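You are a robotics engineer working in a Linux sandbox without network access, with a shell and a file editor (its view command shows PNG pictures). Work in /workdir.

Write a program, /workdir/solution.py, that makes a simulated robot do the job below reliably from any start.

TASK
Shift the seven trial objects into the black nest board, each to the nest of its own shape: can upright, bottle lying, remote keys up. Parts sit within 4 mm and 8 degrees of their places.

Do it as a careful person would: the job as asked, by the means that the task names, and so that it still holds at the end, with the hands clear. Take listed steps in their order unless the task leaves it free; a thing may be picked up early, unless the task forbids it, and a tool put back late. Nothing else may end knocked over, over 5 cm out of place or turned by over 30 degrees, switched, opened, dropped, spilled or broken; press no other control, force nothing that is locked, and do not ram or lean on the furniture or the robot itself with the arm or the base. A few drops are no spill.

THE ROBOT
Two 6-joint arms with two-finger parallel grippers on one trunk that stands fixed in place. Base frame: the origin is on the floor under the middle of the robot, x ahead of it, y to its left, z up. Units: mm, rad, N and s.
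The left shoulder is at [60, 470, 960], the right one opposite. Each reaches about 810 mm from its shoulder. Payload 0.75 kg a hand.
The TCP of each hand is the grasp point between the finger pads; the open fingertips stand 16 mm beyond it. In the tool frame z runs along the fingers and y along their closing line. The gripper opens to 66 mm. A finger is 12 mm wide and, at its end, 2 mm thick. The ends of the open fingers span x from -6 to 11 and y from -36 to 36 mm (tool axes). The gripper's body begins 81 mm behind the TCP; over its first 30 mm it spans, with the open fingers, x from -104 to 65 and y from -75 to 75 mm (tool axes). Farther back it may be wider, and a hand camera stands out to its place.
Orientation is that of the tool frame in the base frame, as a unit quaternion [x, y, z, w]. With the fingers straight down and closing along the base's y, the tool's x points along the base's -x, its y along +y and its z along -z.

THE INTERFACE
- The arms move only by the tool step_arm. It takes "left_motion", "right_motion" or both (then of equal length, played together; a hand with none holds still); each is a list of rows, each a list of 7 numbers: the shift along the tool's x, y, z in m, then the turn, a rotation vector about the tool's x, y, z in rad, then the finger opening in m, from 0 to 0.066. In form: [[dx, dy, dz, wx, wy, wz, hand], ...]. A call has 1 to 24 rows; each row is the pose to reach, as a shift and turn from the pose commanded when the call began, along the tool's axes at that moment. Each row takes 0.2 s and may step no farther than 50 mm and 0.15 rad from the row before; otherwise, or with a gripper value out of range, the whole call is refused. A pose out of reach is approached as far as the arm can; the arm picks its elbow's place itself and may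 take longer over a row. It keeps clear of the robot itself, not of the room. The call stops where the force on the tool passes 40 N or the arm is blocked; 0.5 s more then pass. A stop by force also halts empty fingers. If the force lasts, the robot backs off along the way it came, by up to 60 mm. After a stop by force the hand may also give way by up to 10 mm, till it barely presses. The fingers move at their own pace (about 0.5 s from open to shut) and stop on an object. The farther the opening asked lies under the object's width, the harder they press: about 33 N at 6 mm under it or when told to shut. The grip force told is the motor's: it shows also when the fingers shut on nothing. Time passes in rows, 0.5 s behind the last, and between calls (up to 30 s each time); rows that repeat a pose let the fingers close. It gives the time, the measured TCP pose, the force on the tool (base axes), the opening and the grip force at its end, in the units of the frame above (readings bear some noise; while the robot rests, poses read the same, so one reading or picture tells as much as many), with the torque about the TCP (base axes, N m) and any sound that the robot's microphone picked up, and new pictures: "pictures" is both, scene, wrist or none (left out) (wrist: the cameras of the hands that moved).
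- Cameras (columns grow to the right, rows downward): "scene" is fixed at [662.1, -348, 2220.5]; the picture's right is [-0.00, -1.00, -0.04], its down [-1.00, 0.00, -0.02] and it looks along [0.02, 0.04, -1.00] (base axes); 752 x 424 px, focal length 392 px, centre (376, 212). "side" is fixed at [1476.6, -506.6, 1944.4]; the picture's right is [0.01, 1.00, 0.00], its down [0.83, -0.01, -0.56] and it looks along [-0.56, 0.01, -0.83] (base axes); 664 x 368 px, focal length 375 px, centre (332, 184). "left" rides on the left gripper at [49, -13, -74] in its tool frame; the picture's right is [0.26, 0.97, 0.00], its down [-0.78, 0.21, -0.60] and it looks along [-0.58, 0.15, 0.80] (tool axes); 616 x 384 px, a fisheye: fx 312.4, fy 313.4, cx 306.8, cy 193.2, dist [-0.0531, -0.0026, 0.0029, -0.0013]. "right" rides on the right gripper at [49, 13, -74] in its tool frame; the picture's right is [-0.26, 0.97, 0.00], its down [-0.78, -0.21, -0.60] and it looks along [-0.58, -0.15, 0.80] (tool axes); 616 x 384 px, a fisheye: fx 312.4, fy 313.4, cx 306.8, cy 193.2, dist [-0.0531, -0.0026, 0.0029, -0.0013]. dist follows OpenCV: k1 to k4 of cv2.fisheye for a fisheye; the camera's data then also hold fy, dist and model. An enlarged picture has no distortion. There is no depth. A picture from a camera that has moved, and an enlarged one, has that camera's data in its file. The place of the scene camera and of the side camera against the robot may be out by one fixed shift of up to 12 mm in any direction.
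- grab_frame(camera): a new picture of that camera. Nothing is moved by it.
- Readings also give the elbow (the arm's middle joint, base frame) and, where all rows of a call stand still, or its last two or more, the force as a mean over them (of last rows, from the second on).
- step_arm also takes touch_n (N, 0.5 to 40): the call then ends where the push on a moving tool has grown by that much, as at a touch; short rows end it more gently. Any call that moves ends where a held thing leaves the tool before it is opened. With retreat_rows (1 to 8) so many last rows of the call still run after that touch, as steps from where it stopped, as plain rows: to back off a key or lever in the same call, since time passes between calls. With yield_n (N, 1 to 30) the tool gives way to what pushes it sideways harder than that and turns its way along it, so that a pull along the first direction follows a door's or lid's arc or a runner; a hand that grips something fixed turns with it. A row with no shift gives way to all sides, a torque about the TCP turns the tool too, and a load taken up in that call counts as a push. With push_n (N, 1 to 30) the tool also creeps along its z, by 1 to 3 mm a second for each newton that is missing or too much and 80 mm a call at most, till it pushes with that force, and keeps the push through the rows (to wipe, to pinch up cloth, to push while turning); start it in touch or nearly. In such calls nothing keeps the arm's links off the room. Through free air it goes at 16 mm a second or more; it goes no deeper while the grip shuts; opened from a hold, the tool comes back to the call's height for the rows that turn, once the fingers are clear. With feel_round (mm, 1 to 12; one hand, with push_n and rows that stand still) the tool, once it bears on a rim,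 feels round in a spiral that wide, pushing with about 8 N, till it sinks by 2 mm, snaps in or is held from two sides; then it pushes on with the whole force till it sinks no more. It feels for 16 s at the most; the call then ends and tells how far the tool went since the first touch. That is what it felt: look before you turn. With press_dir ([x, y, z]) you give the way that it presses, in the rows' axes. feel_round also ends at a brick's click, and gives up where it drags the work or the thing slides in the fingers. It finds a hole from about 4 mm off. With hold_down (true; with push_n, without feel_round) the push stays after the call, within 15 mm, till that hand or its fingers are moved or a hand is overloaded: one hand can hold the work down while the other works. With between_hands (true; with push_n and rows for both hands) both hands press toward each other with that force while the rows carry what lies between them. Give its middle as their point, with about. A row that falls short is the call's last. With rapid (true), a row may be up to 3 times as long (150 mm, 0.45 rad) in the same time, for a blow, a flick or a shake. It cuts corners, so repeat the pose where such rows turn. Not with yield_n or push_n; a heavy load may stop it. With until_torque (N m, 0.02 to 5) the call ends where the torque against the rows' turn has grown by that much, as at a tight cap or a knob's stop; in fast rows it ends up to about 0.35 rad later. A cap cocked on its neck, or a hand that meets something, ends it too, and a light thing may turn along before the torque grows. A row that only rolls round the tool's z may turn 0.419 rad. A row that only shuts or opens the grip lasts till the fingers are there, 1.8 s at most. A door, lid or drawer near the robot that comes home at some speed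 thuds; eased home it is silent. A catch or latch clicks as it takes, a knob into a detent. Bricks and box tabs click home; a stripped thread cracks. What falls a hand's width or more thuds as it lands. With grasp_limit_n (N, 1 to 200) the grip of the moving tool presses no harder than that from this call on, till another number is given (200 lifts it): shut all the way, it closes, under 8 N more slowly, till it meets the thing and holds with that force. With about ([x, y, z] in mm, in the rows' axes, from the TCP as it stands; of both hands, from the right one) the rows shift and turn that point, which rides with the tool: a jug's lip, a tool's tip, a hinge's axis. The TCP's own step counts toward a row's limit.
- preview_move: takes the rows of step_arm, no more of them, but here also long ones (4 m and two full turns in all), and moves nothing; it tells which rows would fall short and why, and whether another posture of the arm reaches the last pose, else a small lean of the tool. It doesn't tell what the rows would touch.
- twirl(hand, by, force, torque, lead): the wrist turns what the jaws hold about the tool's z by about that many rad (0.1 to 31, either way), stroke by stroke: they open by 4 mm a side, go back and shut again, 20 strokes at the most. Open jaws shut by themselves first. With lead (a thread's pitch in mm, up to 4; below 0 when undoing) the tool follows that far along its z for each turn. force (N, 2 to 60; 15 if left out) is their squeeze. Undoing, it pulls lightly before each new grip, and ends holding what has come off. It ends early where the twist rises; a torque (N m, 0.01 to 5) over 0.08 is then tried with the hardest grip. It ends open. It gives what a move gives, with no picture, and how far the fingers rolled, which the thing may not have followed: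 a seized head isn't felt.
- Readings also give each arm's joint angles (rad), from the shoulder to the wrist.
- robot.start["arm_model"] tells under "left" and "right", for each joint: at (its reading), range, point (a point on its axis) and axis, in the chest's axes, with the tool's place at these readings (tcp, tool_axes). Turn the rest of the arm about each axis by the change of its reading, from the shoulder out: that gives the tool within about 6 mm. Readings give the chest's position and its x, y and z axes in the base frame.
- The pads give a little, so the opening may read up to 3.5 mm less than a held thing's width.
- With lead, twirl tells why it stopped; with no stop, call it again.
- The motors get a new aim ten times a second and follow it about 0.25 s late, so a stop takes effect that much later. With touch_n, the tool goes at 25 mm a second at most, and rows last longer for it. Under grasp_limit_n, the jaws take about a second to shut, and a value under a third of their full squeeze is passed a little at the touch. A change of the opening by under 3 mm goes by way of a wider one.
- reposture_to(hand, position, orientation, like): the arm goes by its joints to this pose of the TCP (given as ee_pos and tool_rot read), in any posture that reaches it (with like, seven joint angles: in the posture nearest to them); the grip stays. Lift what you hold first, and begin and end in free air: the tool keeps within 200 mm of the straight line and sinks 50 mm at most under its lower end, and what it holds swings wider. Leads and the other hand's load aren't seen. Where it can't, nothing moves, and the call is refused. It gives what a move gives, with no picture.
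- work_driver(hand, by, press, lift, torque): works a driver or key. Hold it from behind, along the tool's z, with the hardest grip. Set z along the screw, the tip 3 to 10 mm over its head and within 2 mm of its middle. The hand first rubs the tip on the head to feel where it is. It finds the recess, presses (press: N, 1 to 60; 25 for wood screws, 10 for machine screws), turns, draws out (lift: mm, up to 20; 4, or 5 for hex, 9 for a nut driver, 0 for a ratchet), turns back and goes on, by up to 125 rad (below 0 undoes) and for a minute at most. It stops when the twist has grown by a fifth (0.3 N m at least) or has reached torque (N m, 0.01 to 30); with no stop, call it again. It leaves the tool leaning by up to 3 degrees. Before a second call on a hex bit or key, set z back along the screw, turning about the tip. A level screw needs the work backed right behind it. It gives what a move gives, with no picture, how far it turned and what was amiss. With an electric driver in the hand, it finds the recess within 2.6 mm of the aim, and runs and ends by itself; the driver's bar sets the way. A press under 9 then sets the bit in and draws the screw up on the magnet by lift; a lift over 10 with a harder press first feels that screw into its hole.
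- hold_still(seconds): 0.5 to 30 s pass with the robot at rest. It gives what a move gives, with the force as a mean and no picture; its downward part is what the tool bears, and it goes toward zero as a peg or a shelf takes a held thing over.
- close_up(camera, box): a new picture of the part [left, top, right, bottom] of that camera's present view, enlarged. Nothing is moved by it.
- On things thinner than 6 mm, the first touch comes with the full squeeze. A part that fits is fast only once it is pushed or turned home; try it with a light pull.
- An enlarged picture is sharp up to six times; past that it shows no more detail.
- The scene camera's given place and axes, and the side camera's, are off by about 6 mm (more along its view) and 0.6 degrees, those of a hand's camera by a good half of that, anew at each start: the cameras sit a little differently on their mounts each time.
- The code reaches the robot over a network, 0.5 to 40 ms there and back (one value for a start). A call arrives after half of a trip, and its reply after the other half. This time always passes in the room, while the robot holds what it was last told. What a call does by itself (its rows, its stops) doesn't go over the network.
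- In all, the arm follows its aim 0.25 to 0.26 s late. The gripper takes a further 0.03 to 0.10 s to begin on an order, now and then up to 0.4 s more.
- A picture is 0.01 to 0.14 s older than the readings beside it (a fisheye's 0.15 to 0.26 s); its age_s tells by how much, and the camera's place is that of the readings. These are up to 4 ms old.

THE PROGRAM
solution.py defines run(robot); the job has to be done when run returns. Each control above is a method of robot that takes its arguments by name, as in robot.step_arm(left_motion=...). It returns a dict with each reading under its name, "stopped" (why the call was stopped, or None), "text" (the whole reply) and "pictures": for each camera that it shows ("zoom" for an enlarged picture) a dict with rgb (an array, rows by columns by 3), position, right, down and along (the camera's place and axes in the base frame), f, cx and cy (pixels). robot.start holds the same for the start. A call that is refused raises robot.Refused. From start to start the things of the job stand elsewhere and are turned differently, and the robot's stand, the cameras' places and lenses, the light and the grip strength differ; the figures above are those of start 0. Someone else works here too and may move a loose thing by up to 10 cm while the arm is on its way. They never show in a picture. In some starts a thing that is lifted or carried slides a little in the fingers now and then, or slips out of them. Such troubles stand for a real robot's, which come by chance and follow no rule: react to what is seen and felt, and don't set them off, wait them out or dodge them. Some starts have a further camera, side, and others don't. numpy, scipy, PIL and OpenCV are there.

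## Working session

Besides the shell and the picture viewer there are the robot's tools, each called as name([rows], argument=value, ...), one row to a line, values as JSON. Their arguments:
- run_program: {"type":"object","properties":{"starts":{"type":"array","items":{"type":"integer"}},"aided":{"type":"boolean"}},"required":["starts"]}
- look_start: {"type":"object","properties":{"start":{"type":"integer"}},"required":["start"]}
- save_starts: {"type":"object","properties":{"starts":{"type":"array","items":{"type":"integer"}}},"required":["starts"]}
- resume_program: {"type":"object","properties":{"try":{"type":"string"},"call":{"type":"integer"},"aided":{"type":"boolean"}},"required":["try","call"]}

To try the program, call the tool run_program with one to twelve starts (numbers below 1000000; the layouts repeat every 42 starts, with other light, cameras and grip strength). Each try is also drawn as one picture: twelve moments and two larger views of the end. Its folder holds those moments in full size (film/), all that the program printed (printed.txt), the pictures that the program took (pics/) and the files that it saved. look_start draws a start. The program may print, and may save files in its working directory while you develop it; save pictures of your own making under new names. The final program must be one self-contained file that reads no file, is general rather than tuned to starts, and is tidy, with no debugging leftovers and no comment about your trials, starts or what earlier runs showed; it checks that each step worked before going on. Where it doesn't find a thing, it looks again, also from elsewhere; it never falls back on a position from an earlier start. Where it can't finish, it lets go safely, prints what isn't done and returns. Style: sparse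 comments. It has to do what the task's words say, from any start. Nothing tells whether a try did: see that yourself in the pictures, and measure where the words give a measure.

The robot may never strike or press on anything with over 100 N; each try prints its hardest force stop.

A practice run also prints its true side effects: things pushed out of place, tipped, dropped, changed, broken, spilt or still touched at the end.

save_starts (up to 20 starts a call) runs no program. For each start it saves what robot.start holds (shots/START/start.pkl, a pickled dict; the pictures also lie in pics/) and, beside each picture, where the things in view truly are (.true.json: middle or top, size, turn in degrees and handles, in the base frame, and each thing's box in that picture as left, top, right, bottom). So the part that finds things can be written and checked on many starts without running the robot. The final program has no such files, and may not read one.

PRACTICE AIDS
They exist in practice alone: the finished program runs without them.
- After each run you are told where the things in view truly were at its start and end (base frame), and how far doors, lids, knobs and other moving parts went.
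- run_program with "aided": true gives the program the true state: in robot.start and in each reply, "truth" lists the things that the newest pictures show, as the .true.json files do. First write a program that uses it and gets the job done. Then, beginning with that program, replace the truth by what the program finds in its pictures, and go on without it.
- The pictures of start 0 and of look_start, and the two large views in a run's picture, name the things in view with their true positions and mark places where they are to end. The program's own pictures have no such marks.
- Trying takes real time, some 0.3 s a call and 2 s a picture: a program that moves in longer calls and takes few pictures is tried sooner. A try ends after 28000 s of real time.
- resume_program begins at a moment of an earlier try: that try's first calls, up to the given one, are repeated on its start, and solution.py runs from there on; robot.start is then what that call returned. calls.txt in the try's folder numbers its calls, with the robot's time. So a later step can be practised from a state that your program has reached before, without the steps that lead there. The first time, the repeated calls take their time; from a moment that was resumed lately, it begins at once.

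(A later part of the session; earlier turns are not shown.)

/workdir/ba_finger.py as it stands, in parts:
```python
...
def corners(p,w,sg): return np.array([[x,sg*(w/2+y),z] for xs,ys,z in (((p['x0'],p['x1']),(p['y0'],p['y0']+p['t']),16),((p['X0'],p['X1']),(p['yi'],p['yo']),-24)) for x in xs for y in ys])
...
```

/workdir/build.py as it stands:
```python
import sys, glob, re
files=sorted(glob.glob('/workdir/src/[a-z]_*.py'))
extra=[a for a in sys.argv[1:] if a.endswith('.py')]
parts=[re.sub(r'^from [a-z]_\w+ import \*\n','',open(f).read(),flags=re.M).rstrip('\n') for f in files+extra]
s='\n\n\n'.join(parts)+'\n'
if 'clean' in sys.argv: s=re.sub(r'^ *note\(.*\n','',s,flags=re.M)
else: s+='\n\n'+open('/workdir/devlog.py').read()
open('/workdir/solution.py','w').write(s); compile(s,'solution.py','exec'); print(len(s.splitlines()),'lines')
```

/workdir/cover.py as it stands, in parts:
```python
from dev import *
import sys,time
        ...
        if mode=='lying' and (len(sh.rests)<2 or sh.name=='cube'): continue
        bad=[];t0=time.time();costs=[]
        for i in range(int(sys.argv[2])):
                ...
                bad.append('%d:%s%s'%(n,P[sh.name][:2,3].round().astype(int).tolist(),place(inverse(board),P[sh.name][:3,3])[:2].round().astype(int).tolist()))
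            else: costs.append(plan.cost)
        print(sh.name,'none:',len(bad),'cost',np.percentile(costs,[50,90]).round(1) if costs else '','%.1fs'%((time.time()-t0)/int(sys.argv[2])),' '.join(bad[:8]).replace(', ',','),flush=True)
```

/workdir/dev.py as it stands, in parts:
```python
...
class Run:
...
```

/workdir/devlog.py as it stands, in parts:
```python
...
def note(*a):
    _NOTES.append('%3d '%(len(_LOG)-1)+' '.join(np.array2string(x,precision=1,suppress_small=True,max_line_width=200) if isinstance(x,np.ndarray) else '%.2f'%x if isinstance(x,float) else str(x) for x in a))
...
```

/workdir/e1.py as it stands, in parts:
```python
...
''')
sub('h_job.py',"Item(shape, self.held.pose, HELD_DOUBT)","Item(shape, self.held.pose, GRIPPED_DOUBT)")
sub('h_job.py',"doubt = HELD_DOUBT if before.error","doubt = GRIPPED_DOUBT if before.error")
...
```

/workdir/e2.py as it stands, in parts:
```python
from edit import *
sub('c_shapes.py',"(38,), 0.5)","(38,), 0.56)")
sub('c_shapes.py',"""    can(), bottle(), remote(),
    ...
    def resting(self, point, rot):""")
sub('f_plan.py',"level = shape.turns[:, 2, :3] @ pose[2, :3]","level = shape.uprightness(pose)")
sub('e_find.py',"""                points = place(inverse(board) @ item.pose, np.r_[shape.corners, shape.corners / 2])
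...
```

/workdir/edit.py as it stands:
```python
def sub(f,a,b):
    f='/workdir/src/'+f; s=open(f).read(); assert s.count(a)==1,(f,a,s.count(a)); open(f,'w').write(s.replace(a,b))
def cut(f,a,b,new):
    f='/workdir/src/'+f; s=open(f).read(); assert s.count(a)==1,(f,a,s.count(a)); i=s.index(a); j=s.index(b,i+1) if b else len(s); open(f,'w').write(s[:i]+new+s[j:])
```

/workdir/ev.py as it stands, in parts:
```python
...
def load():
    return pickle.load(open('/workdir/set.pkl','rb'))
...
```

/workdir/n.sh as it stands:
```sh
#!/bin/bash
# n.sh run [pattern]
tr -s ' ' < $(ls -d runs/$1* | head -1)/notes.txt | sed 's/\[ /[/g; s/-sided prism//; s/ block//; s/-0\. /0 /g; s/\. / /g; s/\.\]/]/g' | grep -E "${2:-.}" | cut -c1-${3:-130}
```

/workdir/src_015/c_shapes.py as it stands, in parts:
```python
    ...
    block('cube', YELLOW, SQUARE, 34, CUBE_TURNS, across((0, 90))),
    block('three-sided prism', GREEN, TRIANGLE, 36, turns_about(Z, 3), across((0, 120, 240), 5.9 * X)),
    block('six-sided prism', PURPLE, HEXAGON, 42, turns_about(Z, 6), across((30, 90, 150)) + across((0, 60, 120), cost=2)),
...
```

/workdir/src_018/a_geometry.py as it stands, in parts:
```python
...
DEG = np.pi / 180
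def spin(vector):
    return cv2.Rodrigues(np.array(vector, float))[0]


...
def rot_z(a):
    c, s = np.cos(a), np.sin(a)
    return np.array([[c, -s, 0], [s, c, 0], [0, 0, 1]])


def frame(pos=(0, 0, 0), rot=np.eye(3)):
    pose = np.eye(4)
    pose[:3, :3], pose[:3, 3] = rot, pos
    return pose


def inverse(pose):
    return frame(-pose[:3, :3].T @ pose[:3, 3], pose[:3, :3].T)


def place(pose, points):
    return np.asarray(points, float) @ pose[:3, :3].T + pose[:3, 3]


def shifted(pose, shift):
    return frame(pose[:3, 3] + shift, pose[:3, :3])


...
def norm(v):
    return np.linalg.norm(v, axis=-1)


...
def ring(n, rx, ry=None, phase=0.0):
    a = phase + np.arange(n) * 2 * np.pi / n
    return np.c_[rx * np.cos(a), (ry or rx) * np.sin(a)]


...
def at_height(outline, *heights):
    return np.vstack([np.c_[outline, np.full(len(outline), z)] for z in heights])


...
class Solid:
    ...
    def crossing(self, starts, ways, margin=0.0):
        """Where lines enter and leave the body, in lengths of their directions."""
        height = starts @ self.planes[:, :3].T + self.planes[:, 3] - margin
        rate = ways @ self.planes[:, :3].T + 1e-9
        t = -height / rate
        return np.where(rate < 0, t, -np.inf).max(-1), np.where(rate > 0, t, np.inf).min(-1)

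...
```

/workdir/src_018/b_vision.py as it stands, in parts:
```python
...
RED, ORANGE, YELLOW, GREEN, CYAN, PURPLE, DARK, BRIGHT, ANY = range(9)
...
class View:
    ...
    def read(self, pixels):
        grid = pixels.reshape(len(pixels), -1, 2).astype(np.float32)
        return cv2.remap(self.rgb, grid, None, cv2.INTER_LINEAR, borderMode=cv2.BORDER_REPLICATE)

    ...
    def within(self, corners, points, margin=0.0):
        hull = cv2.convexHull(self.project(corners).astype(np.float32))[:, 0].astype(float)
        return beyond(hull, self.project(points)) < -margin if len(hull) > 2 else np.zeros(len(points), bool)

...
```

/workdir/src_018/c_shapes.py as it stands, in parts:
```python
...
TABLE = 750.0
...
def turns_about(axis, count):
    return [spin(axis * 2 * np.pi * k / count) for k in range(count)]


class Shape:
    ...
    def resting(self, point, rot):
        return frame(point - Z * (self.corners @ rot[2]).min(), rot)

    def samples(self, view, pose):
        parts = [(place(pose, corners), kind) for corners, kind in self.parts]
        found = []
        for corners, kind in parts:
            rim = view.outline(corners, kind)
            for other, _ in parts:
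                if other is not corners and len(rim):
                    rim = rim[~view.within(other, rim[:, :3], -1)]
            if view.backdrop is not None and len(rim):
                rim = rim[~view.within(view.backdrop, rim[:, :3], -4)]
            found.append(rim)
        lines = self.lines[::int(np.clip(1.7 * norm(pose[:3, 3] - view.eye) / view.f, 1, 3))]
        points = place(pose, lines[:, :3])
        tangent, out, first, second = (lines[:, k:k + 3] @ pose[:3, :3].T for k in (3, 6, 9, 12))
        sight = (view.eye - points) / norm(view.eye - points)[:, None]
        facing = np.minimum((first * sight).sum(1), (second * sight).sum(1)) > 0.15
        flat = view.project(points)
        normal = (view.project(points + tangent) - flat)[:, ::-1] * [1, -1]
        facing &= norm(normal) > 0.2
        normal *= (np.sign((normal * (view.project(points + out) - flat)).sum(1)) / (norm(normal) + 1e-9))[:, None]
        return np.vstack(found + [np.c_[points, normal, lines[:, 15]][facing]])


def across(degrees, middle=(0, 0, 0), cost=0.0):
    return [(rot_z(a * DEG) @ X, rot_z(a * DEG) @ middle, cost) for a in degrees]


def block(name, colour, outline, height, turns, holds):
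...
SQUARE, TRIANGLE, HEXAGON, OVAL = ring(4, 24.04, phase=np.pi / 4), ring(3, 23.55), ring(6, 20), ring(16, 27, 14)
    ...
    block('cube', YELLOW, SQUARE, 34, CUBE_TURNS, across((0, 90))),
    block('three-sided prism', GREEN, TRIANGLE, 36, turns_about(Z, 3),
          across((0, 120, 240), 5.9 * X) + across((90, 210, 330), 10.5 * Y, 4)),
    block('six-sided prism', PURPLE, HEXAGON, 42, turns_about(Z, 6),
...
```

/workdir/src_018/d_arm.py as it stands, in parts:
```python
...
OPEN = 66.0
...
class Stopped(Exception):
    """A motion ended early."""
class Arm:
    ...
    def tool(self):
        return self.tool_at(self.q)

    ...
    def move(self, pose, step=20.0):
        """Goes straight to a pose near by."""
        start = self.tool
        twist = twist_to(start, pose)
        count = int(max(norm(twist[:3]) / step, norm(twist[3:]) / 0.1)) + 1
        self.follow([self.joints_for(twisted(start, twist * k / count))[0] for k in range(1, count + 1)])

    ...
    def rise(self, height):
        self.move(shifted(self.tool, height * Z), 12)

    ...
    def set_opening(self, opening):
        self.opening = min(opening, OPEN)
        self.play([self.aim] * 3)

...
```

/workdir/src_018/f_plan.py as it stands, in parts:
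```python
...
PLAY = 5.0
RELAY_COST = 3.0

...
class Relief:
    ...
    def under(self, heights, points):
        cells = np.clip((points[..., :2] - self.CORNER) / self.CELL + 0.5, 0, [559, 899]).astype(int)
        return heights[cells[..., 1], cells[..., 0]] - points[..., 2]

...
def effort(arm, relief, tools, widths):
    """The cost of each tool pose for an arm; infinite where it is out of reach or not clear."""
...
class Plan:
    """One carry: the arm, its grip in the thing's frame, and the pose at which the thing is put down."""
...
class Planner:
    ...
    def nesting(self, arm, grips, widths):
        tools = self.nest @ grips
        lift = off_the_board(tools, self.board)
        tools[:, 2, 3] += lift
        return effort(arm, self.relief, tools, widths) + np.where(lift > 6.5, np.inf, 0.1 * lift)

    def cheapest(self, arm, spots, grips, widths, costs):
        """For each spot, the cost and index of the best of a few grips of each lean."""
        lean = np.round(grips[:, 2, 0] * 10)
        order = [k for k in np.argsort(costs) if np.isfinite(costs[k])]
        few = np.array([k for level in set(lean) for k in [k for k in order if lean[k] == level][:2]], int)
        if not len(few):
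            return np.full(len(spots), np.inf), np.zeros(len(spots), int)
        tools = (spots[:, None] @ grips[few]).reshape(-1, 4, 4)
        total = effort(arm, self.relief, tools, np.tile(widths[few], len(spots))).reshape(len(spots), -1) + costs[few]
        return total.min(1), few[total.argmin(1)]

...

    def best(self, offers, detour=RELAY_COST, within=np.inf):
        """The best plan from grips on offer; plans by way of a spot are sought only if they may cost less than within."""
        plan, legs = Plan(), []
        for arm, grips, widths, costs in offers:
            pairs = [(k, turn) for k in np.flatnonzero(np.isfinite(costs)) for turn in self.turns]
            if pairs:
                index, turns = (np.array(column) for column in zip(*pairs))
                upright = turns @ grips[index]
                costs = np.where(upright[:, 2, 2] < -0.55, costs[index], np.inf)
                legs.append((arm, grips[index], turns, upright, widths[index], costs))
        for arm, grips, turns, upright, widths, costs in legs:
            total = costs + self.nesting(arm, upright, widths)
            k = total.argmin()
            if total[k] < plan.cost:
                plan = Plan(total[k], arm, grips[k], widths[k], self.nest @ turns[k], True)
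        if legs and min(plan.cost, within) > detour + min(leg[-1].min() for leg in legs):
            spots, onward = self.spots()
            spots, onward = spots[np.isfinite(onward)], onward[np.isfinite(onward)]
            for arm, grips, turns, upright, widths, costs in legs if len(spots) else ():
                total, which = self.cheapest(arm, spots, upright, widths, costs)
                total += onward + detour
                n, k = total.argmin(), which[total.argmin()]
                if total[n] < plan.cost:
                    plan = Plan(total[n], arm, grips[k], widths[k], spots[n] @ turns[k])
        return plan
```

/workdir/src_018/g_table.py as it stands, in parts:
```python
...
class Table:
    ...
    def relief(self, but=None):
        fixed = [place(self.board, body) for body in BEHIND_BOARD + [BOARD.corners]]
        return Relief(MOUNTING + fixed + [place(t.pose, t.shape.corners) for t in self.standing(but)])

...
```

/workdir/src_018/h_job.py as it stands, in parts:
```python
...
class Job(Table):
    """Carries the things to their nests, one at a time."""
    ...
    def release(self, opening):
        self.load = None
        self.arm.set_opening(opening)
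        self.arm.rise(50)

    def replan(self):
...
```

```bash
cd /workdir && sed -i 's/^from dev import \*/from dev import *\nfrom h_job import */' cover.py && (OMP_NUM_THREADS=1 python3 cover.py lying 40 > v/c1.txt 2>&1 &) ; OMP_NUM_THREADS=1 python3 cover.py moved 60; sleep 20; cat v/c1.txt
```

```text
cube none: 0 cost [1.1 4.4] 0.5s 
three-sided prism none: 0 cost [1.5 4.2] 1.0s 
six-sided prism none: 0 cost [0.6 2. ] 0.5s 
oval block none: 1 cost [2.2 5. ] 0.7s 0:[658,49][177,169]
remote none: 2 cost [4.  6.1] 1.2s 0:[600,90][169,360] 0:[610,47][179,367]
bottle none: 0 cost [3.  4.2] 1.0s 
can none: 0 cost [0.9 3.4] 1.0s 
three-sided prism none: 1 cost [11.6 13.4] 4.4s 142:[519,67][138,187]
```

```bash
cd /workdir && sleep 200; cat v/c1.txt
```

```text
three-sided prism none: 1 cost [11.6 13.4] 4.4s 142:[519,67][138,187]
six-sided prism none: 2 cost [ 7.5 11.1] 5.9s 13:[579,-61][147,209] 560:[368,41][36,211]
```

```bash
cd /workdir && sleep 300; cat v/c1.txt
```

```text
three-sided prism none: 1 cost [11.6 13.4] 4.4s 142:[519,67][138,187]
six-sided prism none: 2 cost [ 7.5 11.1] 5.9s 13:[579,-61][147,209] 560:[368,41][36,211]
oval block none: 11 cost [ 8.7 11.3] 4.6s 159:[543,-75][112,195] 39:[566,-84][185,236] 401:[445,118][113,338] 192:[517,-66][86,204] 30:[556,-80][125,190] 23:[575,-120][143,200] 400:[436,-126][5,194] 6:[604,-39][173,181]
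can none: 11 cost [5.4 9.1] 1.1s 376:[304,-8][-77,212] 316:[425,28][43,248] 118:[437,-113][6,207] 269:[460,-51][28,219] 191:[278,85][-53,255] 159:[499,45][68,215] 189:[450,-30][18,190] 358:[304,-1][-77,269]
```

```bash
cd /workdir && cat > e_tip.py <<'E'
from edit import *
sub('c_shapes.py','''    def samples(self, view, pose):
        parts =''','''    @functools.cached_property
    def tipped(self):
        """Poses, in its own frame, in which it stands on its rim and would fall back upright."""
        foot, ways = self.corners[:, 2].min(), at_height(ring(24, 1), 0)
        tilts = 0.8 * np.arctan(self.solid.crossing((foot + 0.7) * Z, ways)[1] / -foot)
        return np.array([self.resting(foot * Z, spin(np.cross(Z, way) * tilt)) for way, tilt in zip(ways, tilts)])

    def samples(self, view, pose):
        parts =''')
sub('c_shapes.py','''    block('three-sided prism', GREEN, TRIANGLE, 36, turns_about(Z, 3),
          across((0, 120, 240), 5.9 * X) + across((90, 210, 330), 10.5 * Y, 4)),''','''    block('three-sided prism', GREEN, TRIANGLE, 36, turns_about(Z, 3), across((0, 120, 240), 5.9 * X)),''')
sub('f_plan.py','RELAY_COST = 3.0','RELAY_COST, TIPPING_COST = 3.0, 4.0')
sub('f_plan.py','''        lean = np.round(grips[:, 2, 0] * 10)
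''','''        lean = np.round(grips[:, 2, 0] * 10) + 100 * np.round(grips[:, 2, 1] * 2)
''')
cut('f_plan.py','    def best(self, offers','','''    def set_downs(self, grips, costs):
        """The ways to stand the shape up from some grips: each one's grip, turn, cost, and whether it stays tipped."""
        index = np.repeat(np.flatnonzero(np.isfinite(costs)), len(self.turns))
        turns = np.tile(self.turns, (len(index) // len(self.turns), 1, 1))
        fingers, rims = (turns @ grips[index])[:, :3, 2], self.shape.tipped
        tipped = fingers[:, 2] > -0.6
        turns[tipped] = rims[(fingers[tipped] @ rims[:, 2, :3].T).argmin(1)] @ turns[tipped]
        keep = (turns @ grips[index])[:, 2, 2] < -0.55
        return index[keep], turns[keep], (costs[index] + TIPPING_COST * tipped)[keep], tipped[keep]

    def best(self, offers, detour=RELAY_COST, within=np.inf):
        """The best plan from grips on offer; plans by way of a spot are sought only if they may cost less than within."""
        plan, legs = Plan(), []
        for arm, grips, widths, costs in offers:
            index, turns, costs, tipped = self.set_downs(grips, costs)
            if len(index):
                grips, widths = grips[index], widths[index]
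                legs.append((arm, grips, turns, widths, costs))
                total = np.where(tipped, np.inf, costs + self.nesting(arm, turns @ grips, widths))
                k = total.argmin()
                if total[k] < plan.cost:
                    plan = Plan(total[k], arm, grips[k], widths[k], self.nest @ turns[k], True)
        if legs and min(plan.cost, within) > detour + min(leg[-1].min() for leg in legs):
            spots, onward = self.spots()
            spots, onward = spots[np.isfinite(onward)], onward[np.isfinite(onward)]
            for arm, grips, turns, widths, costs in legs if len(spots) else ():
                total, which = self.cheapest(arm, spots, turns @ grips, widths, costs)
                total += onward + detour
                n, k = total.argmin(), which[total.argmin()]
                if total[n] < plan.cost:
                    plan = Plan(total[n], arm, grips[k], widths[k], spots[n] @ turns[k])
        return plan
''')
sub('h_job.py','''        self.load = None
        self.arm.set_opening(opening)
        self.arm.rise(50)
''','''        """Lets go and draws the fingers out between their own planes."""
        arm, self.load = self.arm, None
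        arm.set_opening(opening)
        up = Z - arm.tool[2, 1] * arm.tool[:3, 1]
        arm.move(shifted(arm.tool, 50 * up / norm(up)), 12)
''')
E
python3 e_tip.py && sed -i "s/else: costs.append(plan.cost)/else: costs.append(plan.cost); tips+=sh.uprightness(plan.goal).max()<0.99/; s/costs=\[\]/costs=[];tips=0/; s/'none:',len(bad)/'tips',tips,'none:',len(bad)/" cover.py && (OMP_NUM_THREADS=1 timeout 570 python3 cover.py lying 20 1 > v/c2.txt 2>&1 &) ; OMP_NUM_THREADS=1 timeout 570 python3 cover.py lying 20 0; cat v/c2.txt
```

```text
three-sided prism tips 20 none: 0 cost [11.7 13. ] 6.0s 
six-sided prism tips 5 none: 0 cost [ 8.2 11. ] 8.2s 
oval block tips 7 none: 0 cost [ 9.2 12. ] 11.8s 
can tips 0 none: 2 cost [5.3 8.7] 0.8s 0:[223,143][-109,313] 201:[270,72][-62,242]
three-sided prism tips 20 none: 0 cost [11.6 12.4] 6.2s 
six-sided prism tips 2 none: 0 cost [7.9 9.9] 9.3s 
oval block tips 7 none: 0 cost [10.4 13.2] 10.3s 
```

```bash
cd /workdir && cat v/c2.txt && grep -n "def set_downs" -A 12 src/f_plan.py | head -20 && grep -n "def release" -A 7 src/h_job.py; pgrep -af cover.py
```

```text
three-sided prism tips 20 none: 0 cost [11.6 12.4] 6.2s 
six-sided prism tips 2 none: 0 cost [7.9 9.9] 9.3s 
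oval block tips 7 none: 0 cost [10.4 13.2] 10.3s 
can tips 4 none: 0 cost [7.7 9.7] 1.5s 
157:    def set_downs(self, grips, costs):
158-        """The ways to stand the shape up from some grips: each one's grip, turn, cost, and whether it stays tipped."""
159-        index = np.repeat(np.flatnonzero(np.isfinite(costs)), len(self.turns))
160-        turns = np.tile(self.turns, (len(index) // len(self.turns), 1, 1))
161-        fingers, rims = (turns @ grips[index])[:, :3, 2], self.shape.tipped
162-        tipped = fingers[:, 2] > -0.6
163-        turns[tipped] = rims[(fingers[tipped] @ rims[:, 2, :3].T).argmin(1)] @ turns[tipped]
164-        keep = (turns @ grips[index])[:, 2, 2] < -0.55
165-        return index[keep], turns[keep], (costs[index] + TIPPING_COST * tipped)[keep], tipped[keep]
166-
167-    def best(self, offers, detour=RELAY_COST, within=np.inf):
168-        """The best plan from grips on offer; plans by way of a spot are sought only if they may cost less than within."""
169-        plan, legs = Plan(), []
159:    def release(self, opening):
160-        """Lets go and draws the fingers out between their own planes."""
161-        arm, self.load = self.arm, None
162-        arm.set_opening(opening)
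163-        up = Z - arm.tool[2, 1] * arm.tool[:3, 1]
164-        arm.move(shifted(arm.tool, 50 * up / norm(up)), 12)
165-
166-    def replan(self):
```

```bash
cd /workdir && cat > x_topple.py <<'E'
_DROPPED={'cube','bottle','remote'}; _old_travel=Job.travel
def _travel(job,pose):
    arm=job.arm
    if job.load and job.load.name not in _DROPPED:
        sh=job.load.shape; rng=np.random.default_rng(int(abs(arm.q).sum()*1e4)); relief=job.relief(); grip=inverse(job.held.pose)
        for _ in range(4000):
            p=place(job.board,[rng.uniform(-70,140),rng.uniform(200,350),0]); rot=spin(rot_z(rng.uniform(0,6.3))@X*rng.uniform(52,75)*DEG)@rot_z(rng.uniform(0,6.3))
            down=-rot[2]; t=sh.solid.crossing(0*Z,down[None])[1][0]
            if abs(t*down[2])>0.7*sh.corners[:,2].max(): continue
            goal=sh.resting(p+8*Z,rot); tool=goal@grip
            pts=place(goal,np.vstack([sh.corners*k for k in (1.2,.6,.2)])); pts[:,2]=TABLE+1
            if relief.under(relief.wide,pts).max()>0: continue
            if effort(arm,relief,tool[None],np.array([arm.width+12]))[0]<4.5: break
        else: return _old_travel(job,pose)
        _DROPPED.add(job.load.name)
        _old_travel(job,shifted(tool,30*Z)); arm.move(tool)
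        note('SABOTAGE',job.load.name,place(inverse(job.board),goal[:3,3]))
        arm.set_opening(OPEN); arm.move(arm.tool@frame([0,0,-50])); arm.rise(50); arm.set_opening(0)
        raise Stopped('dropped on purpose')
    _old_travel(job,pose)
Job.travel=_travel
E
python3 build.py x_topple.py
```

```text
1717 lines
```

run_program(starts=[105,107,108,109], aided=true)

```text
start 105: the program ran to its end; ended at 736 s after 364 calls; force stops 0; side effects: none; picture: runs/020_start105/film.png
truly, at the start (base frame, mm): mini can middle [405.0, 13.0, 794.0], turned -90.0 degrees; mini bottle middle [299.0, 197.0, 768.0], turned -164.0 degrees; mini remote middle [459.0, 189.0, 759.0], turned -64.0 degrees; wooden cube middle [283.0, 13.0, 767.0], turned 90.0 degrees; three-sided prism middle [338.0, 99.0, 768.0], turned -107.0 degrees; six-sided prism middle [256.0, 101.0, 771.0], turned -117.0 degrees; oval block middle [484.0, 17.0, 765.0], turned 87.0 degrees; wooden peg middle [493.0, -70.0, 793.0], turned -90.0 degrees; peg board middle [495.0, -130.0, 764.0], turned -88.0 degrees; wooden peg middle [560.0, -128.0, 785.0], turned -90.0 degrees; wooden peg middle [567.0, -188.0, 785.0], turned -90.0 degrees; turntable run button middle [588.0, -5.0, 790.0], slid to -0.0 (shut 0.0, open 2.0); tennis ball middle [525.0, -321.0, 787.0], turned -110.0 degrees
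truly, at the end (base frame, mm): mini can middle [289.0, -285.0, 800.0], turned 58.0 degrees; mini bottle middle [382.0, -95.0, 774.0], turned 96.0 degrees; mini remote middle [383.0, -246.0, 765.0], turned -89.0 degrees; wooden cube middle [288.0, -222.0, 773.0], turned -180.0 degrees; three-sided prism middle [279.0, -162.0, 774.0], turned 29.0 degrees; six-sided prism middle [289.0, -110.0, 777.0], turned -30.0 degrees; oval block middle [288.0, -51.0, 771.0], turned -90.0 degrees; tennis ball middle [525.0, -321.0, 787.0], turned -110.0 degrees; small grey tray middle [525.0, -321.0, 761.0], turned -110.0 degrees
truly, parts that move: turntable run button slides from 0 (shut) to 2 (open) mm: -0 at the start, -0 to -0 on the way, -0 at the end; turntable platter turns from 0 (shut) to 360 (open) degrees: 0 at the start, 0 to 0 on the way, 0 at the end
All seven objects are in their nests.

start 107: the program ran to its end; ended at 1219 s after 575 calls; force stops 0; side effects: none; picture: runs/020_start107/film.png
truly, at the start (base frame, mm): mini can middle [275.0, 33.0, 794.0], turned -155.0 degrees; mini bottle middle [293.0, 158.0, 768.0], turned -176.0 degrees; mini remote middle [430.0, 144.0, 759.0], turned -150.0 degrees; wooden cube middle [308.0, -34.0, 767.0], turned 0.0 degrees; three-sided prism middle [417.0, 60.0, 768.0], turned -121.0 degrees; six-sided prism middle [236.0, -43.0, 771.0], turned 62.0 degrees; oval block middle [417.0, -13.0, 765.0], turned -17.0 degrees; wooden peg middle [493.0, -120.0, 793.0], turned -90.0 degrees; peg board middle [495.0, -180.0, 764.0], turned -88.0 degrees; wooden peg middle [560.0, -178.0, 785.0], turned -90.0 degrees; wooden peg middle [567.0, -238.0, 785.0], turned -90.0 degrees; turntable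 run button middle [588.0, -55.0, 790.0], slid to -0.0 (shut 0.0, open 2.0); tennis ball middle [530.0, -403.0, 787.0], turned -71.0 degrees; letter block middle [655.0, -195.0, 767.0], turned -78.0 degrees; small grey tray middle [530.0, -403.0, 761.0], turned -71.0 degrees
truly, at the end (base frame, mm): mini can middle [288.0, -336.0, 800.0], turned -36.0 degrees; mini bottle middle [383.0, -145.0, 774.0], turned 96.0 degrees; mini remote middle [381.0, -295.0, 765.0], turned -90.0 degrees; wooden cube middle [288.0, -272.0, 773.0], turned 0.0 degrees; three-sided prism middle [360.0, -36.0, 768.0], turned -42.0 degrees; six-sided prism middle [287.0, -159.0, 777.0], turned 150.0 degrees; oval block middle [289.0, -103.0, 771.0], turned 90.0 degrees; tennis ball middle [530.0, -403.0, 787.0], turned -71.0 degrees; small grey tray middle [530.0, -403.0, 761.0], turned -71.0 degrees
truly, parts that move: turntable run button slides from 0 (shut) to 2 (open) mm: -0 at the start, -0 to -0 on the way, -0 at the end; turntable platter turns from 0 (shut) to 360 (open) degrees: 0 at the start, 0 to 0 on the way, 0 at the end
Not in their nests: three-sided prism

start 108: the program ran to its end; ended at 1141 s after 565 calls; force stops 0; side effects: none; picture: runs/020_start108/film.png
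truly, at the start (base frame, mm): mini can middle [311.0, 3.0, 794.0], turned -46.0 degrees; mini bottle middle [352.0, 95.0, 768.0], turned 173.0 degrees; mini remote middle [465.0, 106.0, 759.0], turned -67.0 degrees; wooden cube middle [485.0, -62.0, 767.0], turned -36.0 degrees; three-sided prism middle [401.0, -92.0, 768.0], turned 146.0 degrees; six-sided prism middle [299.0, -70.0, 771.0], turned -174.0 degrees; oval block middle [551.0, 78.0, 765.0], turned -81.0 degrees; wooden peg middle [543.0, -170.0, 793.0], turned -90.0 degrees; peg board middle [545.0, -230.0, 764.0], turned -88.0 degrees; wooden peg middle [610.0, -228.0, 785.0], turned -90.0 degrees; wooden peg middle [617.0, -288.0, 785.0], turned -90.0 degrees; turntable run button middle [638.0, -105.0, 790.0], slid to -0.0 (shut 0.0, open 2.0); tennis ball middle [532.0, -472.0, 787.0], turned -99.0 degrees; small grey tray middle [532.0, -472.0, 761.0], turned -99.0 degrees; letter block middle [705.0, -245.0, 767.0], turned -78.0 degrees
truly, at the end (base frame, mm): mini can middle [337.0, -386.0, 800.0], turned -90.0 degrees; mini bottle middle [433.0, -194.0, 774.0], turned 97.0 degrees; mini remote middle [431.0, -345.0, 765.0], turned -90.0 degrees; wooden cube middle [338.0, -322.0, 773.0], turned -180.0 degrees; three-sided prism middle [405.0, -16.0, 759.0], turned -68.0 degrees; six-sided prism middle [337.0, -210.0, 777.0], turned -29.0 degrees; oval block middle [338.0, -153.0, 771.0], turned -89.0 degrees; tennis ball middle [532.0, -472.0, 787.0], turned -99.0 degrees; small grey tray middle [532.0, -472.0, 761.0], turned -99.0 degrees
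truly, parts that move: turntable run button slides from 0 (shut) to 2 (open) mm: -0 at the start, -0 to -0 on the way, -0 at the end; turntable platter turns from 0 (shut) to 360 (open) degrees: 0 at the start, 0 to 0 on the way, 0 at the end
Not in their nests: three-sided prism, can

start 109: the program ran to its end; ended at 1287 s after 583 calls; force stops 0; side effects: none; picture: runs/020_start109/film.png
truly, at the start (base frame, mm): mini can middle [413.0, -76.0, 794.0], turned 118.0 degrees; mini bottle middle [353.0, 90.0, 768.0], turned 179.0 degrees; mini remote middle [509.0, 96.0, 759.0], turned -173.0 degrees; wooden cube middle [489.0, -90.0, 767.0], turned -102.0 degrees; three-sided prism middle [375.0, 2.0, 768.0], turned -52.0 degrees; six-sided prism middle [447.0, 25.0, 771.0], turned -21.0 degrees; oval block middle [539.0, -7.0, 765.0], turned -58.0 degrees; wooden peg middle [543.0, -170.0, 793.0], turned -90.0 degrees; peg board middle [545.0, -230.0, 764.0], turned -88.0 degrees; wooden peg middle [610.0, -228.0, 785.0], turned -90.0 degrees; wooden peg middle [617.0, -288.0, 785.0], turned -90.0 degrees; turntable run button middle [638.0, -105.0, 790.0], slid to -0.0 (shut 0.0, open 2.0); tennis ball middle [525.0, -480.0, 787.0], turned -55.0 degrees; letter block middle [705.0, -245.0, 767.0], turned -78.0 degrees; small grey tray middle [525.0, -480.0, 761.0], turned -55.0 degrees; letter block middle [740.0, -300.0, 767.0], turned -55.0 degrees
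truly, at the end (base frame, mm): mini can middle [338.0, -386.0, 800.0], turned 82.0 degrees; mini bottle middle [431.0, -196.0, 774.0], turned 95.0 degrees; mini remote middle [431.0, -345.0, 765.0], turned -90.0 degrees; wooden cube middle [338.0, -323.0, 773.0], turned -180.0 degrees; three-sided prism middle [386.0, -64.0, 759.0], turned -36.0 degrees; six-sided prism middle [337.0, -210.0, 777.0], turned -30.0 degrees; oval block middle [338.0, -152.0, 771.0], turned 90.0 degrees; tennis ball middle [525.0, -480.0, 787.0], turned -55.0 degrees; small grey tray middle [525.0, -480.0, 761.0], turned -55.0 degrees
truly, parts that move: turntable run button slides from 0 (shut) to 2 (open) mm: -0 at the start, -0 to -0 on the way, -0 at the end; turntable platter turns from 0 (shut) to 360 (open) degrees: 0 at the start, 0 to 0 on the way, 0 at the end
Not in their nests: three-sided prism
```

```bash
cd /workdir; for s in 105 107; do echo "== $s"; ./n.sh 020_start$s 'PLAN|MISS|TROUBLE|SABO|found three|found can|missing \[.+\]|Error|cpu|width' 120 | awk '{ if ($2=="width") { if (($3-$4)>3 || ($4-$3)>3) print } else print }'; done
```

```text
== 105
 6 found three 1.00 0.00 [0.4 271.4 18 ] [0 0 1] 0.20
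 6 found can 0.64 0.00 [72.7 182.9 44 ] [0 0 1] 0.20
 7 PLAN can right 0.37 True [-12 -0]
 25 SABOTAGE can [72.7 251.6 52.1]
 29 TROUBLE dropped on purpose
 32 found can 0.89 0.00 [66.7 234.3 24.7] [-1 0 0] 0.20
 32 PLAN can right 5.29 True [-40.3 15 ]
 57 PLAN cube right 0.75 True [0 0]
 82 PLAN six left 1.26 True [24 0.1]
101 SABOTAGE six [3.3 204.4 33 ]
105 TROUBLE dropped on purpose
108 PLAN three right 1.98 True [30 -0.4]
123 SABOTAGE three [39.5 290.4 35.7]
127 TROUBLE dropped on purpose
130 found three 1.00 0.00 [57.9 276.3 18 ] [0 0 1] 0.20
130 PLAN three right 2.41 True [30 -0]
155 PLAN oval right 3.30 True [30 0]
171 SABOTAGE oval [58.9 329.3 33.2]
175 TROUBLE dropped on purpose
178 PLAN bottle left 3.97 True [-24 0.1]
204 PLAN remote left 4.45 False [0 -0.1]
227 PLAN remote right 1.41 True [18 0]
252 PLAN remote right 1.58 True [18 0]
276 PLAN six left 7.94 True [-48 -0.2]
306 PLAN oval left 10.08 True [41.7 5.7]
331 PLAN oval right 0.91 True [-6 -0]
cpu 219
== 107
 6 found three 0.94 0.00 [80.1 283.6 17.9] [0 0 1] 0.20
 8 found can 0.78 0.00 [-57.2 253.2 44 ] [0 0 1] 0.20
 8 PLAN can right 0.09 True [-6 -0]
 25 SABOTAGE can [-29.9 281.8 50.8]
 29 TROUBLE dropped on purpose
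 32 found can 0.79 0.00 [-83.6 234.2 24.7] [-1 0 -0] 0.20
 32 PLAN oval right 0.50 True [-6 0]
 48 SABOTAGE oval [-18.2 289.8 27.9]
 52 TROUBLE dropped on purpose
 55 PLAN cube right 0.80 True [6 0.1]
 80 PLAN three right 1.18 True [-18 0]
 96 SABOTAGE three [79.6 255.4 31.5]
100 TROUBLE dropped on purpose
103 found three 1.00 0.00 [78.4 247.3 11.7] [-0.5 0.9 0 ] 0.20
104 PLAN bottle left 3.23 False [0 0]
110 PLAN bottle left 3.67 False [-12 -2.9]
137 PLAN bottle right 0.06 True [0 0]
164 PLAN remote left 3.92 False [6 -0.1]
188 PLAN remote right 0.58 True [0 0]
216 PLAN can right 10.50 False [-23.1 15 ]
238 TROUBLE the can is not where it was
242 found can 0.81 0.00 [-37.5 181.8 44 ] [0 0 1] 0.20
242 PLAN can right 0.05 True [0 -0]
267 PLAN six right 1.76 True [30 0.4]
282 SABOTAGE six [-49 328.9 30.9]
286 TROUBLE dropped on purpose
290 PLAN six right 7.61 True [-48 -0]
318 PLAN oval right 11.32 False [-12 0.9]
340 PLAN three left 11.61 False [-30 0.3]
364 found three 0.96 0.08 [-25.2 209.1 11.7] [-0.5 0.9 0 ] 0.20
365 PLAN oval left 11.76 False [-18 0.7]
388 PLAN three left 13.04 False [-23.8 -6.4]
411 found three 0.97 0.03 [44.3 260.7 11.7] [-0.5 0.9 0 ] 6.00
412 PLAN oval left 9.25 True [41.7 -5.9]
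441 PLAN three right 11.57 False [-30 0.4]
465 TROUBLE the three is not where it was
468 found three 1.00 0.00 [71.7 196.1 11.7] [-0.5 0.9 0 ] 0.20
469 PLAN three left 12.07 False [-36 0]
491 found three 0.99 0.07 [77.3 218.3 11.7] [-0.5 0.9 0 ] 0.20
492 PLAN three left 12.79 False [-36 0]
514 found three 0.97 0.02 [31.6 185.5 11.8] [-0.5 0.9 0 ] 0.20
515 PLAN three left 11.63 False [-30 -0]
538 found three 0.97 0.02 [28.1 184.8 11.8] [-0.5 0.9 0 ] 0.20
555 found three 1.00 0.00 [28.2 183.9 11.8] [-0.5 0.9 0 ] 0.20
559 found can 0.65 0.00 [-46.5 -114.9 49.5] [0 0.1 1 ] 6.00
559 PLAN can right 0.18 True [-6 4]
cpu 392
```

```bash
cd /workdir && ./n.sh 020_start107 . 150 | awk '$1>=350 && $1<=364'; python3 - <<'E'
from dev import *
R=Run('020_start107')
for i in range(354,365):
    n,k,r=R.L[i]
    if n=='step_arm':
        a='left'; q=Rotation.from_quat(r[a+'_tool_rot']).as_matrix()
        print(i,n,len(k.get('left_motion',[])),np.array(r[a+'_ee_pos']),'zrow',q[2],'w',r[a+'_width'],np.array(r[a+'_ft_force']))
    else: print(i,n,[(t['name'][:5],t['centre'],t.get('yaw'),t.get('size')) for t in r.get('truth',[]) if 'three' in t['name']])
E
cat show.py | head -20
```

```text
350 grasp [1 1 -0.5 0.2 0.2 -0.1]
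351 width 34.90 36.00
353 HELD three 57 1.00 [-1.9 0 -0.1 0.5 -0.1 0 ] 34.90
357 held three 57 1.00 [0.1 0 -0.1 0 -0.1 0.1] 34.90
357 located left False [1.5 1.4 -0.2 -0.3 -0.1 0.2] boa 153/0.94 cub 51/1.00 six 54/0.94 ova 57/1.00 can 93/0.92
358 aim 7.00 [0.2 -0.9 -0.6 -0.1 -0.1 0.1]
359 held three 57 1.00 [0 0 -0.1 0 0 0 ] 34.90
359 located left False [-0.8 0.1 0 0 0.1 0 ] boa 174/0.93 cub 48/0.96 six 57/1.00 ova 56/1.00 can 67/0.97
360 aim 3.00 [-1.2 -0.3 0 -0.1 -0.1 -0.1]
361 down 0.50 [-0.1 0.2 1.9 -0.1 -0.1 0 ]
364 located left False [2.3 -0.3 -1 0.1 -0.1 0.2] boa 145/0.93 cub 21/1.00 thr 54/0.35 six 70/0.96 ova 63/0.98 can 68/0.82
364 found three 0.96 0.08 [-25.2 209.1 11.7] [-0.5 0.9 0 ] 0.20
364 sits three [25.6 204.9 -12.2] 91.51
354 step_arm 6 [415.9  28.3 882.7] zrow [-0.5   0.02 -0.87] w 34.9 [ 1.6 -3.1 -6. ]
355 step_arm 18 [353.6 -12.2 870.3] zrow [ 0.39 -0.68 -0.62] w 34.9 [-15.9  13.5   1.8]
356 step_arm 9 [351.8 -15.1 801.6] zrow [ 0.39 -0.69 -0.61] w 34.9 [-13.8  13.1   4.5]
357 close_up [('three', [344.0, -22.0, 801.0], -58.0, [41.0, 35.0, 36.0])]
358 step_arm 5 [349.8 -18.2 787.7] zrow [ 0.39 -0.69 -0.61] w 34.9 [-12.3  12.5   4.6]
359 close_up [('three', [343.0, -25.0, 787.0], -58.0, [41.0, 35.0, 36.0])]
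360 step_arm 4 [349.7 -17.3 783.3] zrow [ 0.39 -0.69 -0.61] w 34.9 [-16.4  14.1   5.7]
361 step_arm 3 [350.4 -16.8 782.8] zrow [ 0.39 -0.69 -0.61] w 34.9 [-10.5   9.3   4.3]
362 step_arm 3 [350.6 -17.  782.2] zrow [ 0.39 -0.69 -0.61] w 52.8 [-16.3  13.3   5.5]
363 step_arm 9 [353.9  20.8 815.7] zrow [ 0.39 -0.69 -0.6 ] w 52.8 [ 2.4 -3.7 -6. ]
364 close_up [('three', [307.0, -12.0, 768.0], -71.0, [41.0, 35.0, 36.0])]
from dev import *
r=Run(sys.argv[1]); ids=[int(a) for a in sys.argv[2:] if a.lstrip('-').isdigit()]
save('v/a.png',mont([r.show(abs(i),i>0) for i in ids],3 if len(ids)!=4 else 2))
```

```bash
cd /workdir && cat > rel.py <<'E'
from dev import *
import re
R=Run(sys.argv[1]); notes=open(R.d+'/notes.txt').read().split('\n')
plans=[(int(l.split()[0]),l) for l in notes if ' PLAN ' in l and 'False' in l]
for i0,l in plans:
    name=l.split()[2]
    for i in range(i0+1,len(R.L)):
        n,k,r=R.L[i]
        if n=='step_arm':
            a='left' if 'left_motion' in k else 'right'; w=k[a+'_motion'][-1][6]
            if i>i0+2 and 'prev' in dir() and prev==0 and w>0:
                q=Rotation.from_quat(r[a+'_tool_rot']).as_matrix()
                tr=lambda rng:next(([t['centre'] for t in R.L[j][2].get('truth',[]) if name in t['name']][0] for j in rng if j<len(R.L) and not isinstance(R.L[j][2],str) and any(name in t['name'] for t in R.L[j][2].get('truth',[]))),None)
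                print(i,' '.join(l.split()[2:]).replace('-sided prism',''),'zrow',q[2],'w',R.L[i-1][2][a+'_width'],r[a+'_width'],tr(range(i,i-6,-1)),tr(range(i+2,i+9))); prev=w; break
            prev=w
        if any(p[0]==i for p in plans): break
E
for s in 107 108 109; do python3 rel.py 020_start$s; done; ./n.sh 020_start108 'PLAN can|TROUBLE|found can|sits can|missing' | tail -12;  ./n.sh 020_start107 'PLAN can|TROUBLE|found can|sits can|missing|located' 170| tail -10
```

```text
134 bottle left 3.67 False [-12. -2.9] zrow [-0.22  0.03 -0.97] w 34.9 52.2 [362.0, -26.0, 768.0] [362.0, -26.0, 768.0]
185 remote left 3.92 False [ 6. -0.1] zrow [ 0.12 -0.01 -0.99] w 31.4 49.4 [362.0, -27.0, 759.0] [362.0, -27.0, 759.0]
236 can right 10.50 False [-23.1 15. ] zrow [ 0.64  0.13 -0.75] w 48.4 65.6 [295.0, -38.0, 794.0] [295.0, -38.0, 794.0]
337 oval block right 11.32 False [-12. 0.9] zrow [-0.25 -0.03 -0.97] w 28.8 46.8 [332.0, 54.0, 764.0] [332.0, 54.0, 764.0]
362 three left 11.61 False [-30. 0.3] zrow [ 0.39 -0.69 -0.61] w 34.9 52.8 [307.0, -12.0, 768.0] [307.0, -12.0, 768.0]
385 oval block left 11.76 False [-18. 0.7] zrow [ 0.27 -0.75 -0.61] w 28.6 45.4 [363.0, -37.0, 764.0] [363.0, -37.0, 764.0]
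409 three left 13.04 False [-23.8 -6.4] zrow [ 0.35  0.73 -0.58] w 35.7 53.7 [376.0, 40.0, 768.0] [376.0, 40.0, 768.0]
463 three right 11.57 False [-30. 0.4] zrow [ 0.43 -0.62 -0.65] w 35.1 52.9 [404.0, -25.0, 768.0] [404.0, -25.0, 768.0]
489 three left 12.07 False [-36. 0.] zrow [ 0.27  0.76 -0.59] w 34.9 52.8 [371.0, -24.0, 777.0] [409.0, -2.0, 768.0]
512 three left 12.79 False [-36. 0.] zrow [ 0.31 -0.73 -0.61] w 34.8 51.7 [381.0, -16.0, 777.0] [363.0, -35.0, 768.0]
536 three left 11.63 False [-30. -0.] zrow [ 0.37 -0.72 -0.59] w 34.8 51.9 [360.0, -36.0, 768.0] [360.0, -36.0, 768.0]
143 remote left 3.67 False [0. 0.1] zrow [-0.03  0.03 -1.  ] w 32.0 49.8 [364.0, -8.0, 759.0] [364.0, -8.0, 759.0]
217 bottle left 4.89 False [-0. -0.] zrow [-0.03 -0.   -1.  ] w 35.2 53.0 [387.0, 14.0, 768.0] [387.0, 14.0, 768.0]
267 oval block left 4.99 False [24. -0.2] zrow [-0.58 -0.48 -0.66] w 26.6 65.5 [490.0, 56.0, 771.0] [499.0, 64.0, 764.0]
347 three left 11.62 False [-30. -0.4] zrow [ 0.36  0.76 -0.54] w 34.9 52.2 [395.0, -9.0, 759.0] [395.0, -9.0, 759.0]
371 three left 11.78 False [-30. -0.] zrow [ 0.33 -0.73 -0.59] w 35.2 52.9 [401.0, -50.0, 778.0] [385.0, -67.0, 759.0]
399 three right 11.93 False [-30. 2.] zrow [ 0.38 -0.64 -0.67] w 35.0 52.0 [392.0, 17.0, 759.0] [392.0, 17.0, 759.0]
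424 three left 12.53 False [-17.9 6. ] zrow [ 0.25 -0.76 -0.6 ] w 35.8 53.7 [278.0, 10.0, 759.0] [278.0, 10.0, 759.0]
448 three right 12.54 False [-36. 0.] zrow [ 0.21  0.77 -0.6 ] w 34.8 52.1 [293.0, 4.0, 759.0] [293.0, 4.0, 759.0]
474 three left 12.38 False [-42. -1.5] zrow [ 0.22  0.75 -0.63] w 35.0 51.9 [398.0, -40.0, 759.0] [398.0, -40.0, 759.0]
497 three left 11.61 False [-30. 0.1] zrow [ 0.35  0.76 -0.56] w 34.9 52.1 [405.0, -16.0, 759.0] [405.0, -16.0, 759.0]
183 remote left 4.12 False [ 6. -0.1] zrow [ 0.05  0.01 -1.  ] w 31.7 48.7 [321.0, 37.0, 759.0] [321.0, 37.0, 759.0]
296 three left 11.61 False [-30. 0.] zrow [-0.75  0.02 -0.66] w 35.1 52.2 [314.0, -34.0, 759.0] [314.0, -34.0, 759.0]
348 three left 11.63 False [-30. 0.] zrow [ 0.31 -0.74 -0.59] w 35.0 52.1 [380.0, -86.0, 759.0] [380.0, -86.0, 759.0]
400 three right 12.43 False [-30. -0.1] zrow [ 0.38  0.73 -0.56] w 35.3 53.2 [292.0, 5.0, 759.0] [292.0, 5.0, 759.0]
427 three left 12.10 False [-36. -2.2] zrow [ 0.24  0.75 -0.61] w 35.0 51.9 [346.0, -13.0, 759.0] [346.0, -13.0, 759.0]
451 three left 12.52 False [-17.9 7.2] zrow [ 0.22 -0.77 -0.6 ] w 35.6 53.4 [278.0, -12.0, 759.0] [278.0, -12.0, 759.0]
478 three right 12.52 False [-36. 0.] zrow [ 0.21 -0.74 -0.64] w 34.7 52.3 [335.0, -57.0, 759.0] [335.0, -57.0, 759.0]
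500 three right 12.43 False [-42. -0.1] zrow [ 0.13 -0.74 -0.66] w 35.2 53.2 [397.0, -53.0, 759.0] [397.0, -53.0, 759.0]
525 three left 11.65 False [-30. -0.] zrow [ 0.32 -0.74 -0.6 ] w 35.0 51.9 [386.0, -64.0, 759.0] [386.0, -64.0, 759.0]
270 TROUBLE dropped on purpose
273 missing []
510 sits can [-0.8 -0.2 0.1] 0.61
515 missing []
523 sits can [-0.7 -0.2 0.1] 0.75
530 found can 0.70 0.00 [-48.2 -116.9 50.4] [-0.1 0 1 ] 6.00
530 missing []
530 PLAN can right 0.10 True [0 3.5]
533 sits can [-0.3 0.8 -0.8] 2.00
542 sits can [-1.6 2 -1.4] 3.93
556 missing []
564 sits can [-1.3 3.2 -0.8] 5.95
559 PLAN can right 0.18 True [-6 4]
562 located right False [-1 1.5 0.7 0.4 0.2 0.1] boa 256/0.93 cub 21/1.00 thr 22/0.95 six 66/0.85 ova 43/1.00 rem 77/0.99 bot 80/0.95 can 189/0.65
562 sits can [-0.1 1.7 -1.2] 1.79
565 located right False [-0.2 0 -0.1 0.1 0 -0.1] boa 253/0.99 cub 33/1.00 six 33/1.00 rem 106/0.99 bot 28/1.00 can 179/0.67
567 located right False [1.6 -0.2 1 -0.1 -0.1 0 ] boa 244/0.98 cub 31/1.00 thr 61/0.84 six 52/0.92 ova 39/1.00 rem 124/1.00 bot 94/0.95 can 73/0.85
567 sits can [-0.3 2.8 -0.6] 4.80
570 missing []
572 located right False [-0.5 -0.3 -1 0 0 0 ] boa 248/0.98 cub 33/1.00 six 29/1.00 rem 110/0.99 bot 28/0.96 can 176/0.66
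574 located right False [-0.3 0.1 0.2 -0.1 0 0 ] boa 255/0.98 cub 32/1.00 thr 58/0.83 six 52/0.92 ova 41/1.00 rem 125/0.98 bot 94/0.96 can 64/0.92
574 sits can [-0.1 2.8 -0.7] 4.65
```

```bash
cd /workdir && cat > solution.py <<'E'
import numpy as np, cv2
from scipy.spatial.transform import Rotation
def run(robot):
    ims=[]
    def look(tag):
        r=robot.close_up(camera='left',box=[180,60,440,260]); ims.append(r['pictures']['zoom']['rgb'])
        print(tag,r['left_width'],r['left_ee_pos'],[(t['centre'],t['yaw']) for t in r['truth'] if 'three' in t['name']])
    look('held')
    R=Rotation.from_quat(robot.start['left_tool_rot']).as_matrix(); y=R[:,1]*np.sign(R[2,1]); up=np.array([0,0,1.])-y[2]*y; up/=np.linalg.norm(up)
    way=R.T@(up-0.5*y); way/=np.linalg.norm(way)
    robot.step_arm(left_motion=[[0,0,0,0,0,0,0.040]]*3); look('open')
    for k in range(4):
        robot.step_arm(left_motion=[[*(way*0.008),0,0,0,0.040]]*2); look('back%d'%k)
    ims=[cv2.resize(i,(390,300)) for i in ims]
    cv2.imwrite('seq.png',np.vstack([np.hstack(ims[:3]),np.hstack(ims[3:])])[...,::-1])
E
```

```text
(no output)
```

resume_program(try="020_start107", call=361, aided=true)

```text
start 107: the program crashed; ended at 778 s after 1 calls; force stops 0; side effects: trial three is still touched; picture: runs/021_start107/film.png
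truly, at the start (base frame, mm): mini can middle [275.0, 33.0, 794.0], turned -155.0 degrees; mini bottle middle [293.0, 158.0, 768.0], turned -176.0 degrees; mini remote middle [430.0, 144.0, 759.0], turned -150.0 degrees; wooden cube middle [308.0, -34.0, 767.0], turned 0.0 degrees; three-sided prism middle [417.0, 60.0, 768.0], turned -121.0 degrees; six-sided prism middle [236.0, -43.0, 771.0], turned 62.0 degrees; oval block middle [417.0, -13.0, 765.0], turned -17.0 degrees; wooden peg middle [493.0, -120.0, 793.0], turned -90.0 degrees; peg board middle [495.0, -180.0, 764.0], turned -88.0 degrees; wooden peg middle [560.0, -178.0, 785.0], turned -90.0 degrees; wooden peg middle [567.0, -238.0, 785.0], turned -90.0 degrees; turntable run button middle [588.0, -55.0, 790.0], slid to -0.0 (shut 0.0, open 2.0); tennis ball middle [530.0, -403.0, 787.0], turned -71.0 degrees; letter block middle [655.0, -195.0, 767.0], turned -78.0 degrees; small grey tray middle [530.0, -403.0, 761.0], turned -71.0 degrees
truly, at the end (base frame, mm): mini can middle [287.0, -338.0, 800.0], turned 0.0 degrees; mini bottle middle [384.0, -144.0, 774.0], turned 96.0 degrees; mini remote middle [382.0, -295.0, 765.0], turned -90.0 degrees; wooden cube middle [287.0, -272.0, 773.0], turned 1.0 degrees; three-sided prism middle [342.0, -23.0, 781.0], turned -59.0 degrees; six-sided prism middle [289.0, -178.0, 787.0], turned 139.0 degrees; oval block middle [331.0, 55.0, 764.0], turned -138.0 degrees; wooden peg middle [493.0, -120.0, 793.0], turned -90.0 degrees; peg board middle [495.0, -180.0, 764.0], turned -88.0 degrees; turntable run button middle [588.0, -55.0, 790.0], slid to -0.0 (shut 0.0, open 2.0); wooden peg middle [560.0, -178.0, 785.0], turned -90.0 degrees; wooden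 peg middle [567.0, -238.0, 785.0], turned -90.0 degrees; letter block middle [655.0, -195.0, 767.0], turned -78.0 degrees; turntable platter middle [730.0, 25.0, 796.0], turned to 0.0 degrees (shut 0.0, open 360.0); tennis ball middle [530.0, -403.0, 787.0], turned -71.0 degrees; scan turntable middle [728.0, 25.0, 901.0], turned -90.0 degrees
truly, parts that move: turntable run button slides from 0 (shut) to 2 (open) mm: -0 at the start, -0 to -0 on the way, -0 at the end; turntable platter turns from 0 (shut) to 360 (open) degrees: 0 at the start, 0 to 0 on the way, 0 at the end
Traceback (most recent call last):
  File "solution.py", line 8, in run
    look('held')
    ~~~~^^^^^^^^
  File "solution.py", line 7, in look
    print(tag,r['left_width'],r['left_ee_pos'],[(t['centre'],t['yaw']) for t in r['truth'] if 'three' in t['name']])
              ~^^^^^^^^^^^^^^
KeyError: 'left_width'
```

```bash
cd /workdir && sed -i "s/print(tag,r\['left_width'\],r\['left_ee_pos'\],/print(tag,/" solution.py && cp solution.py x_rel.py
```

```text
(no output)
```

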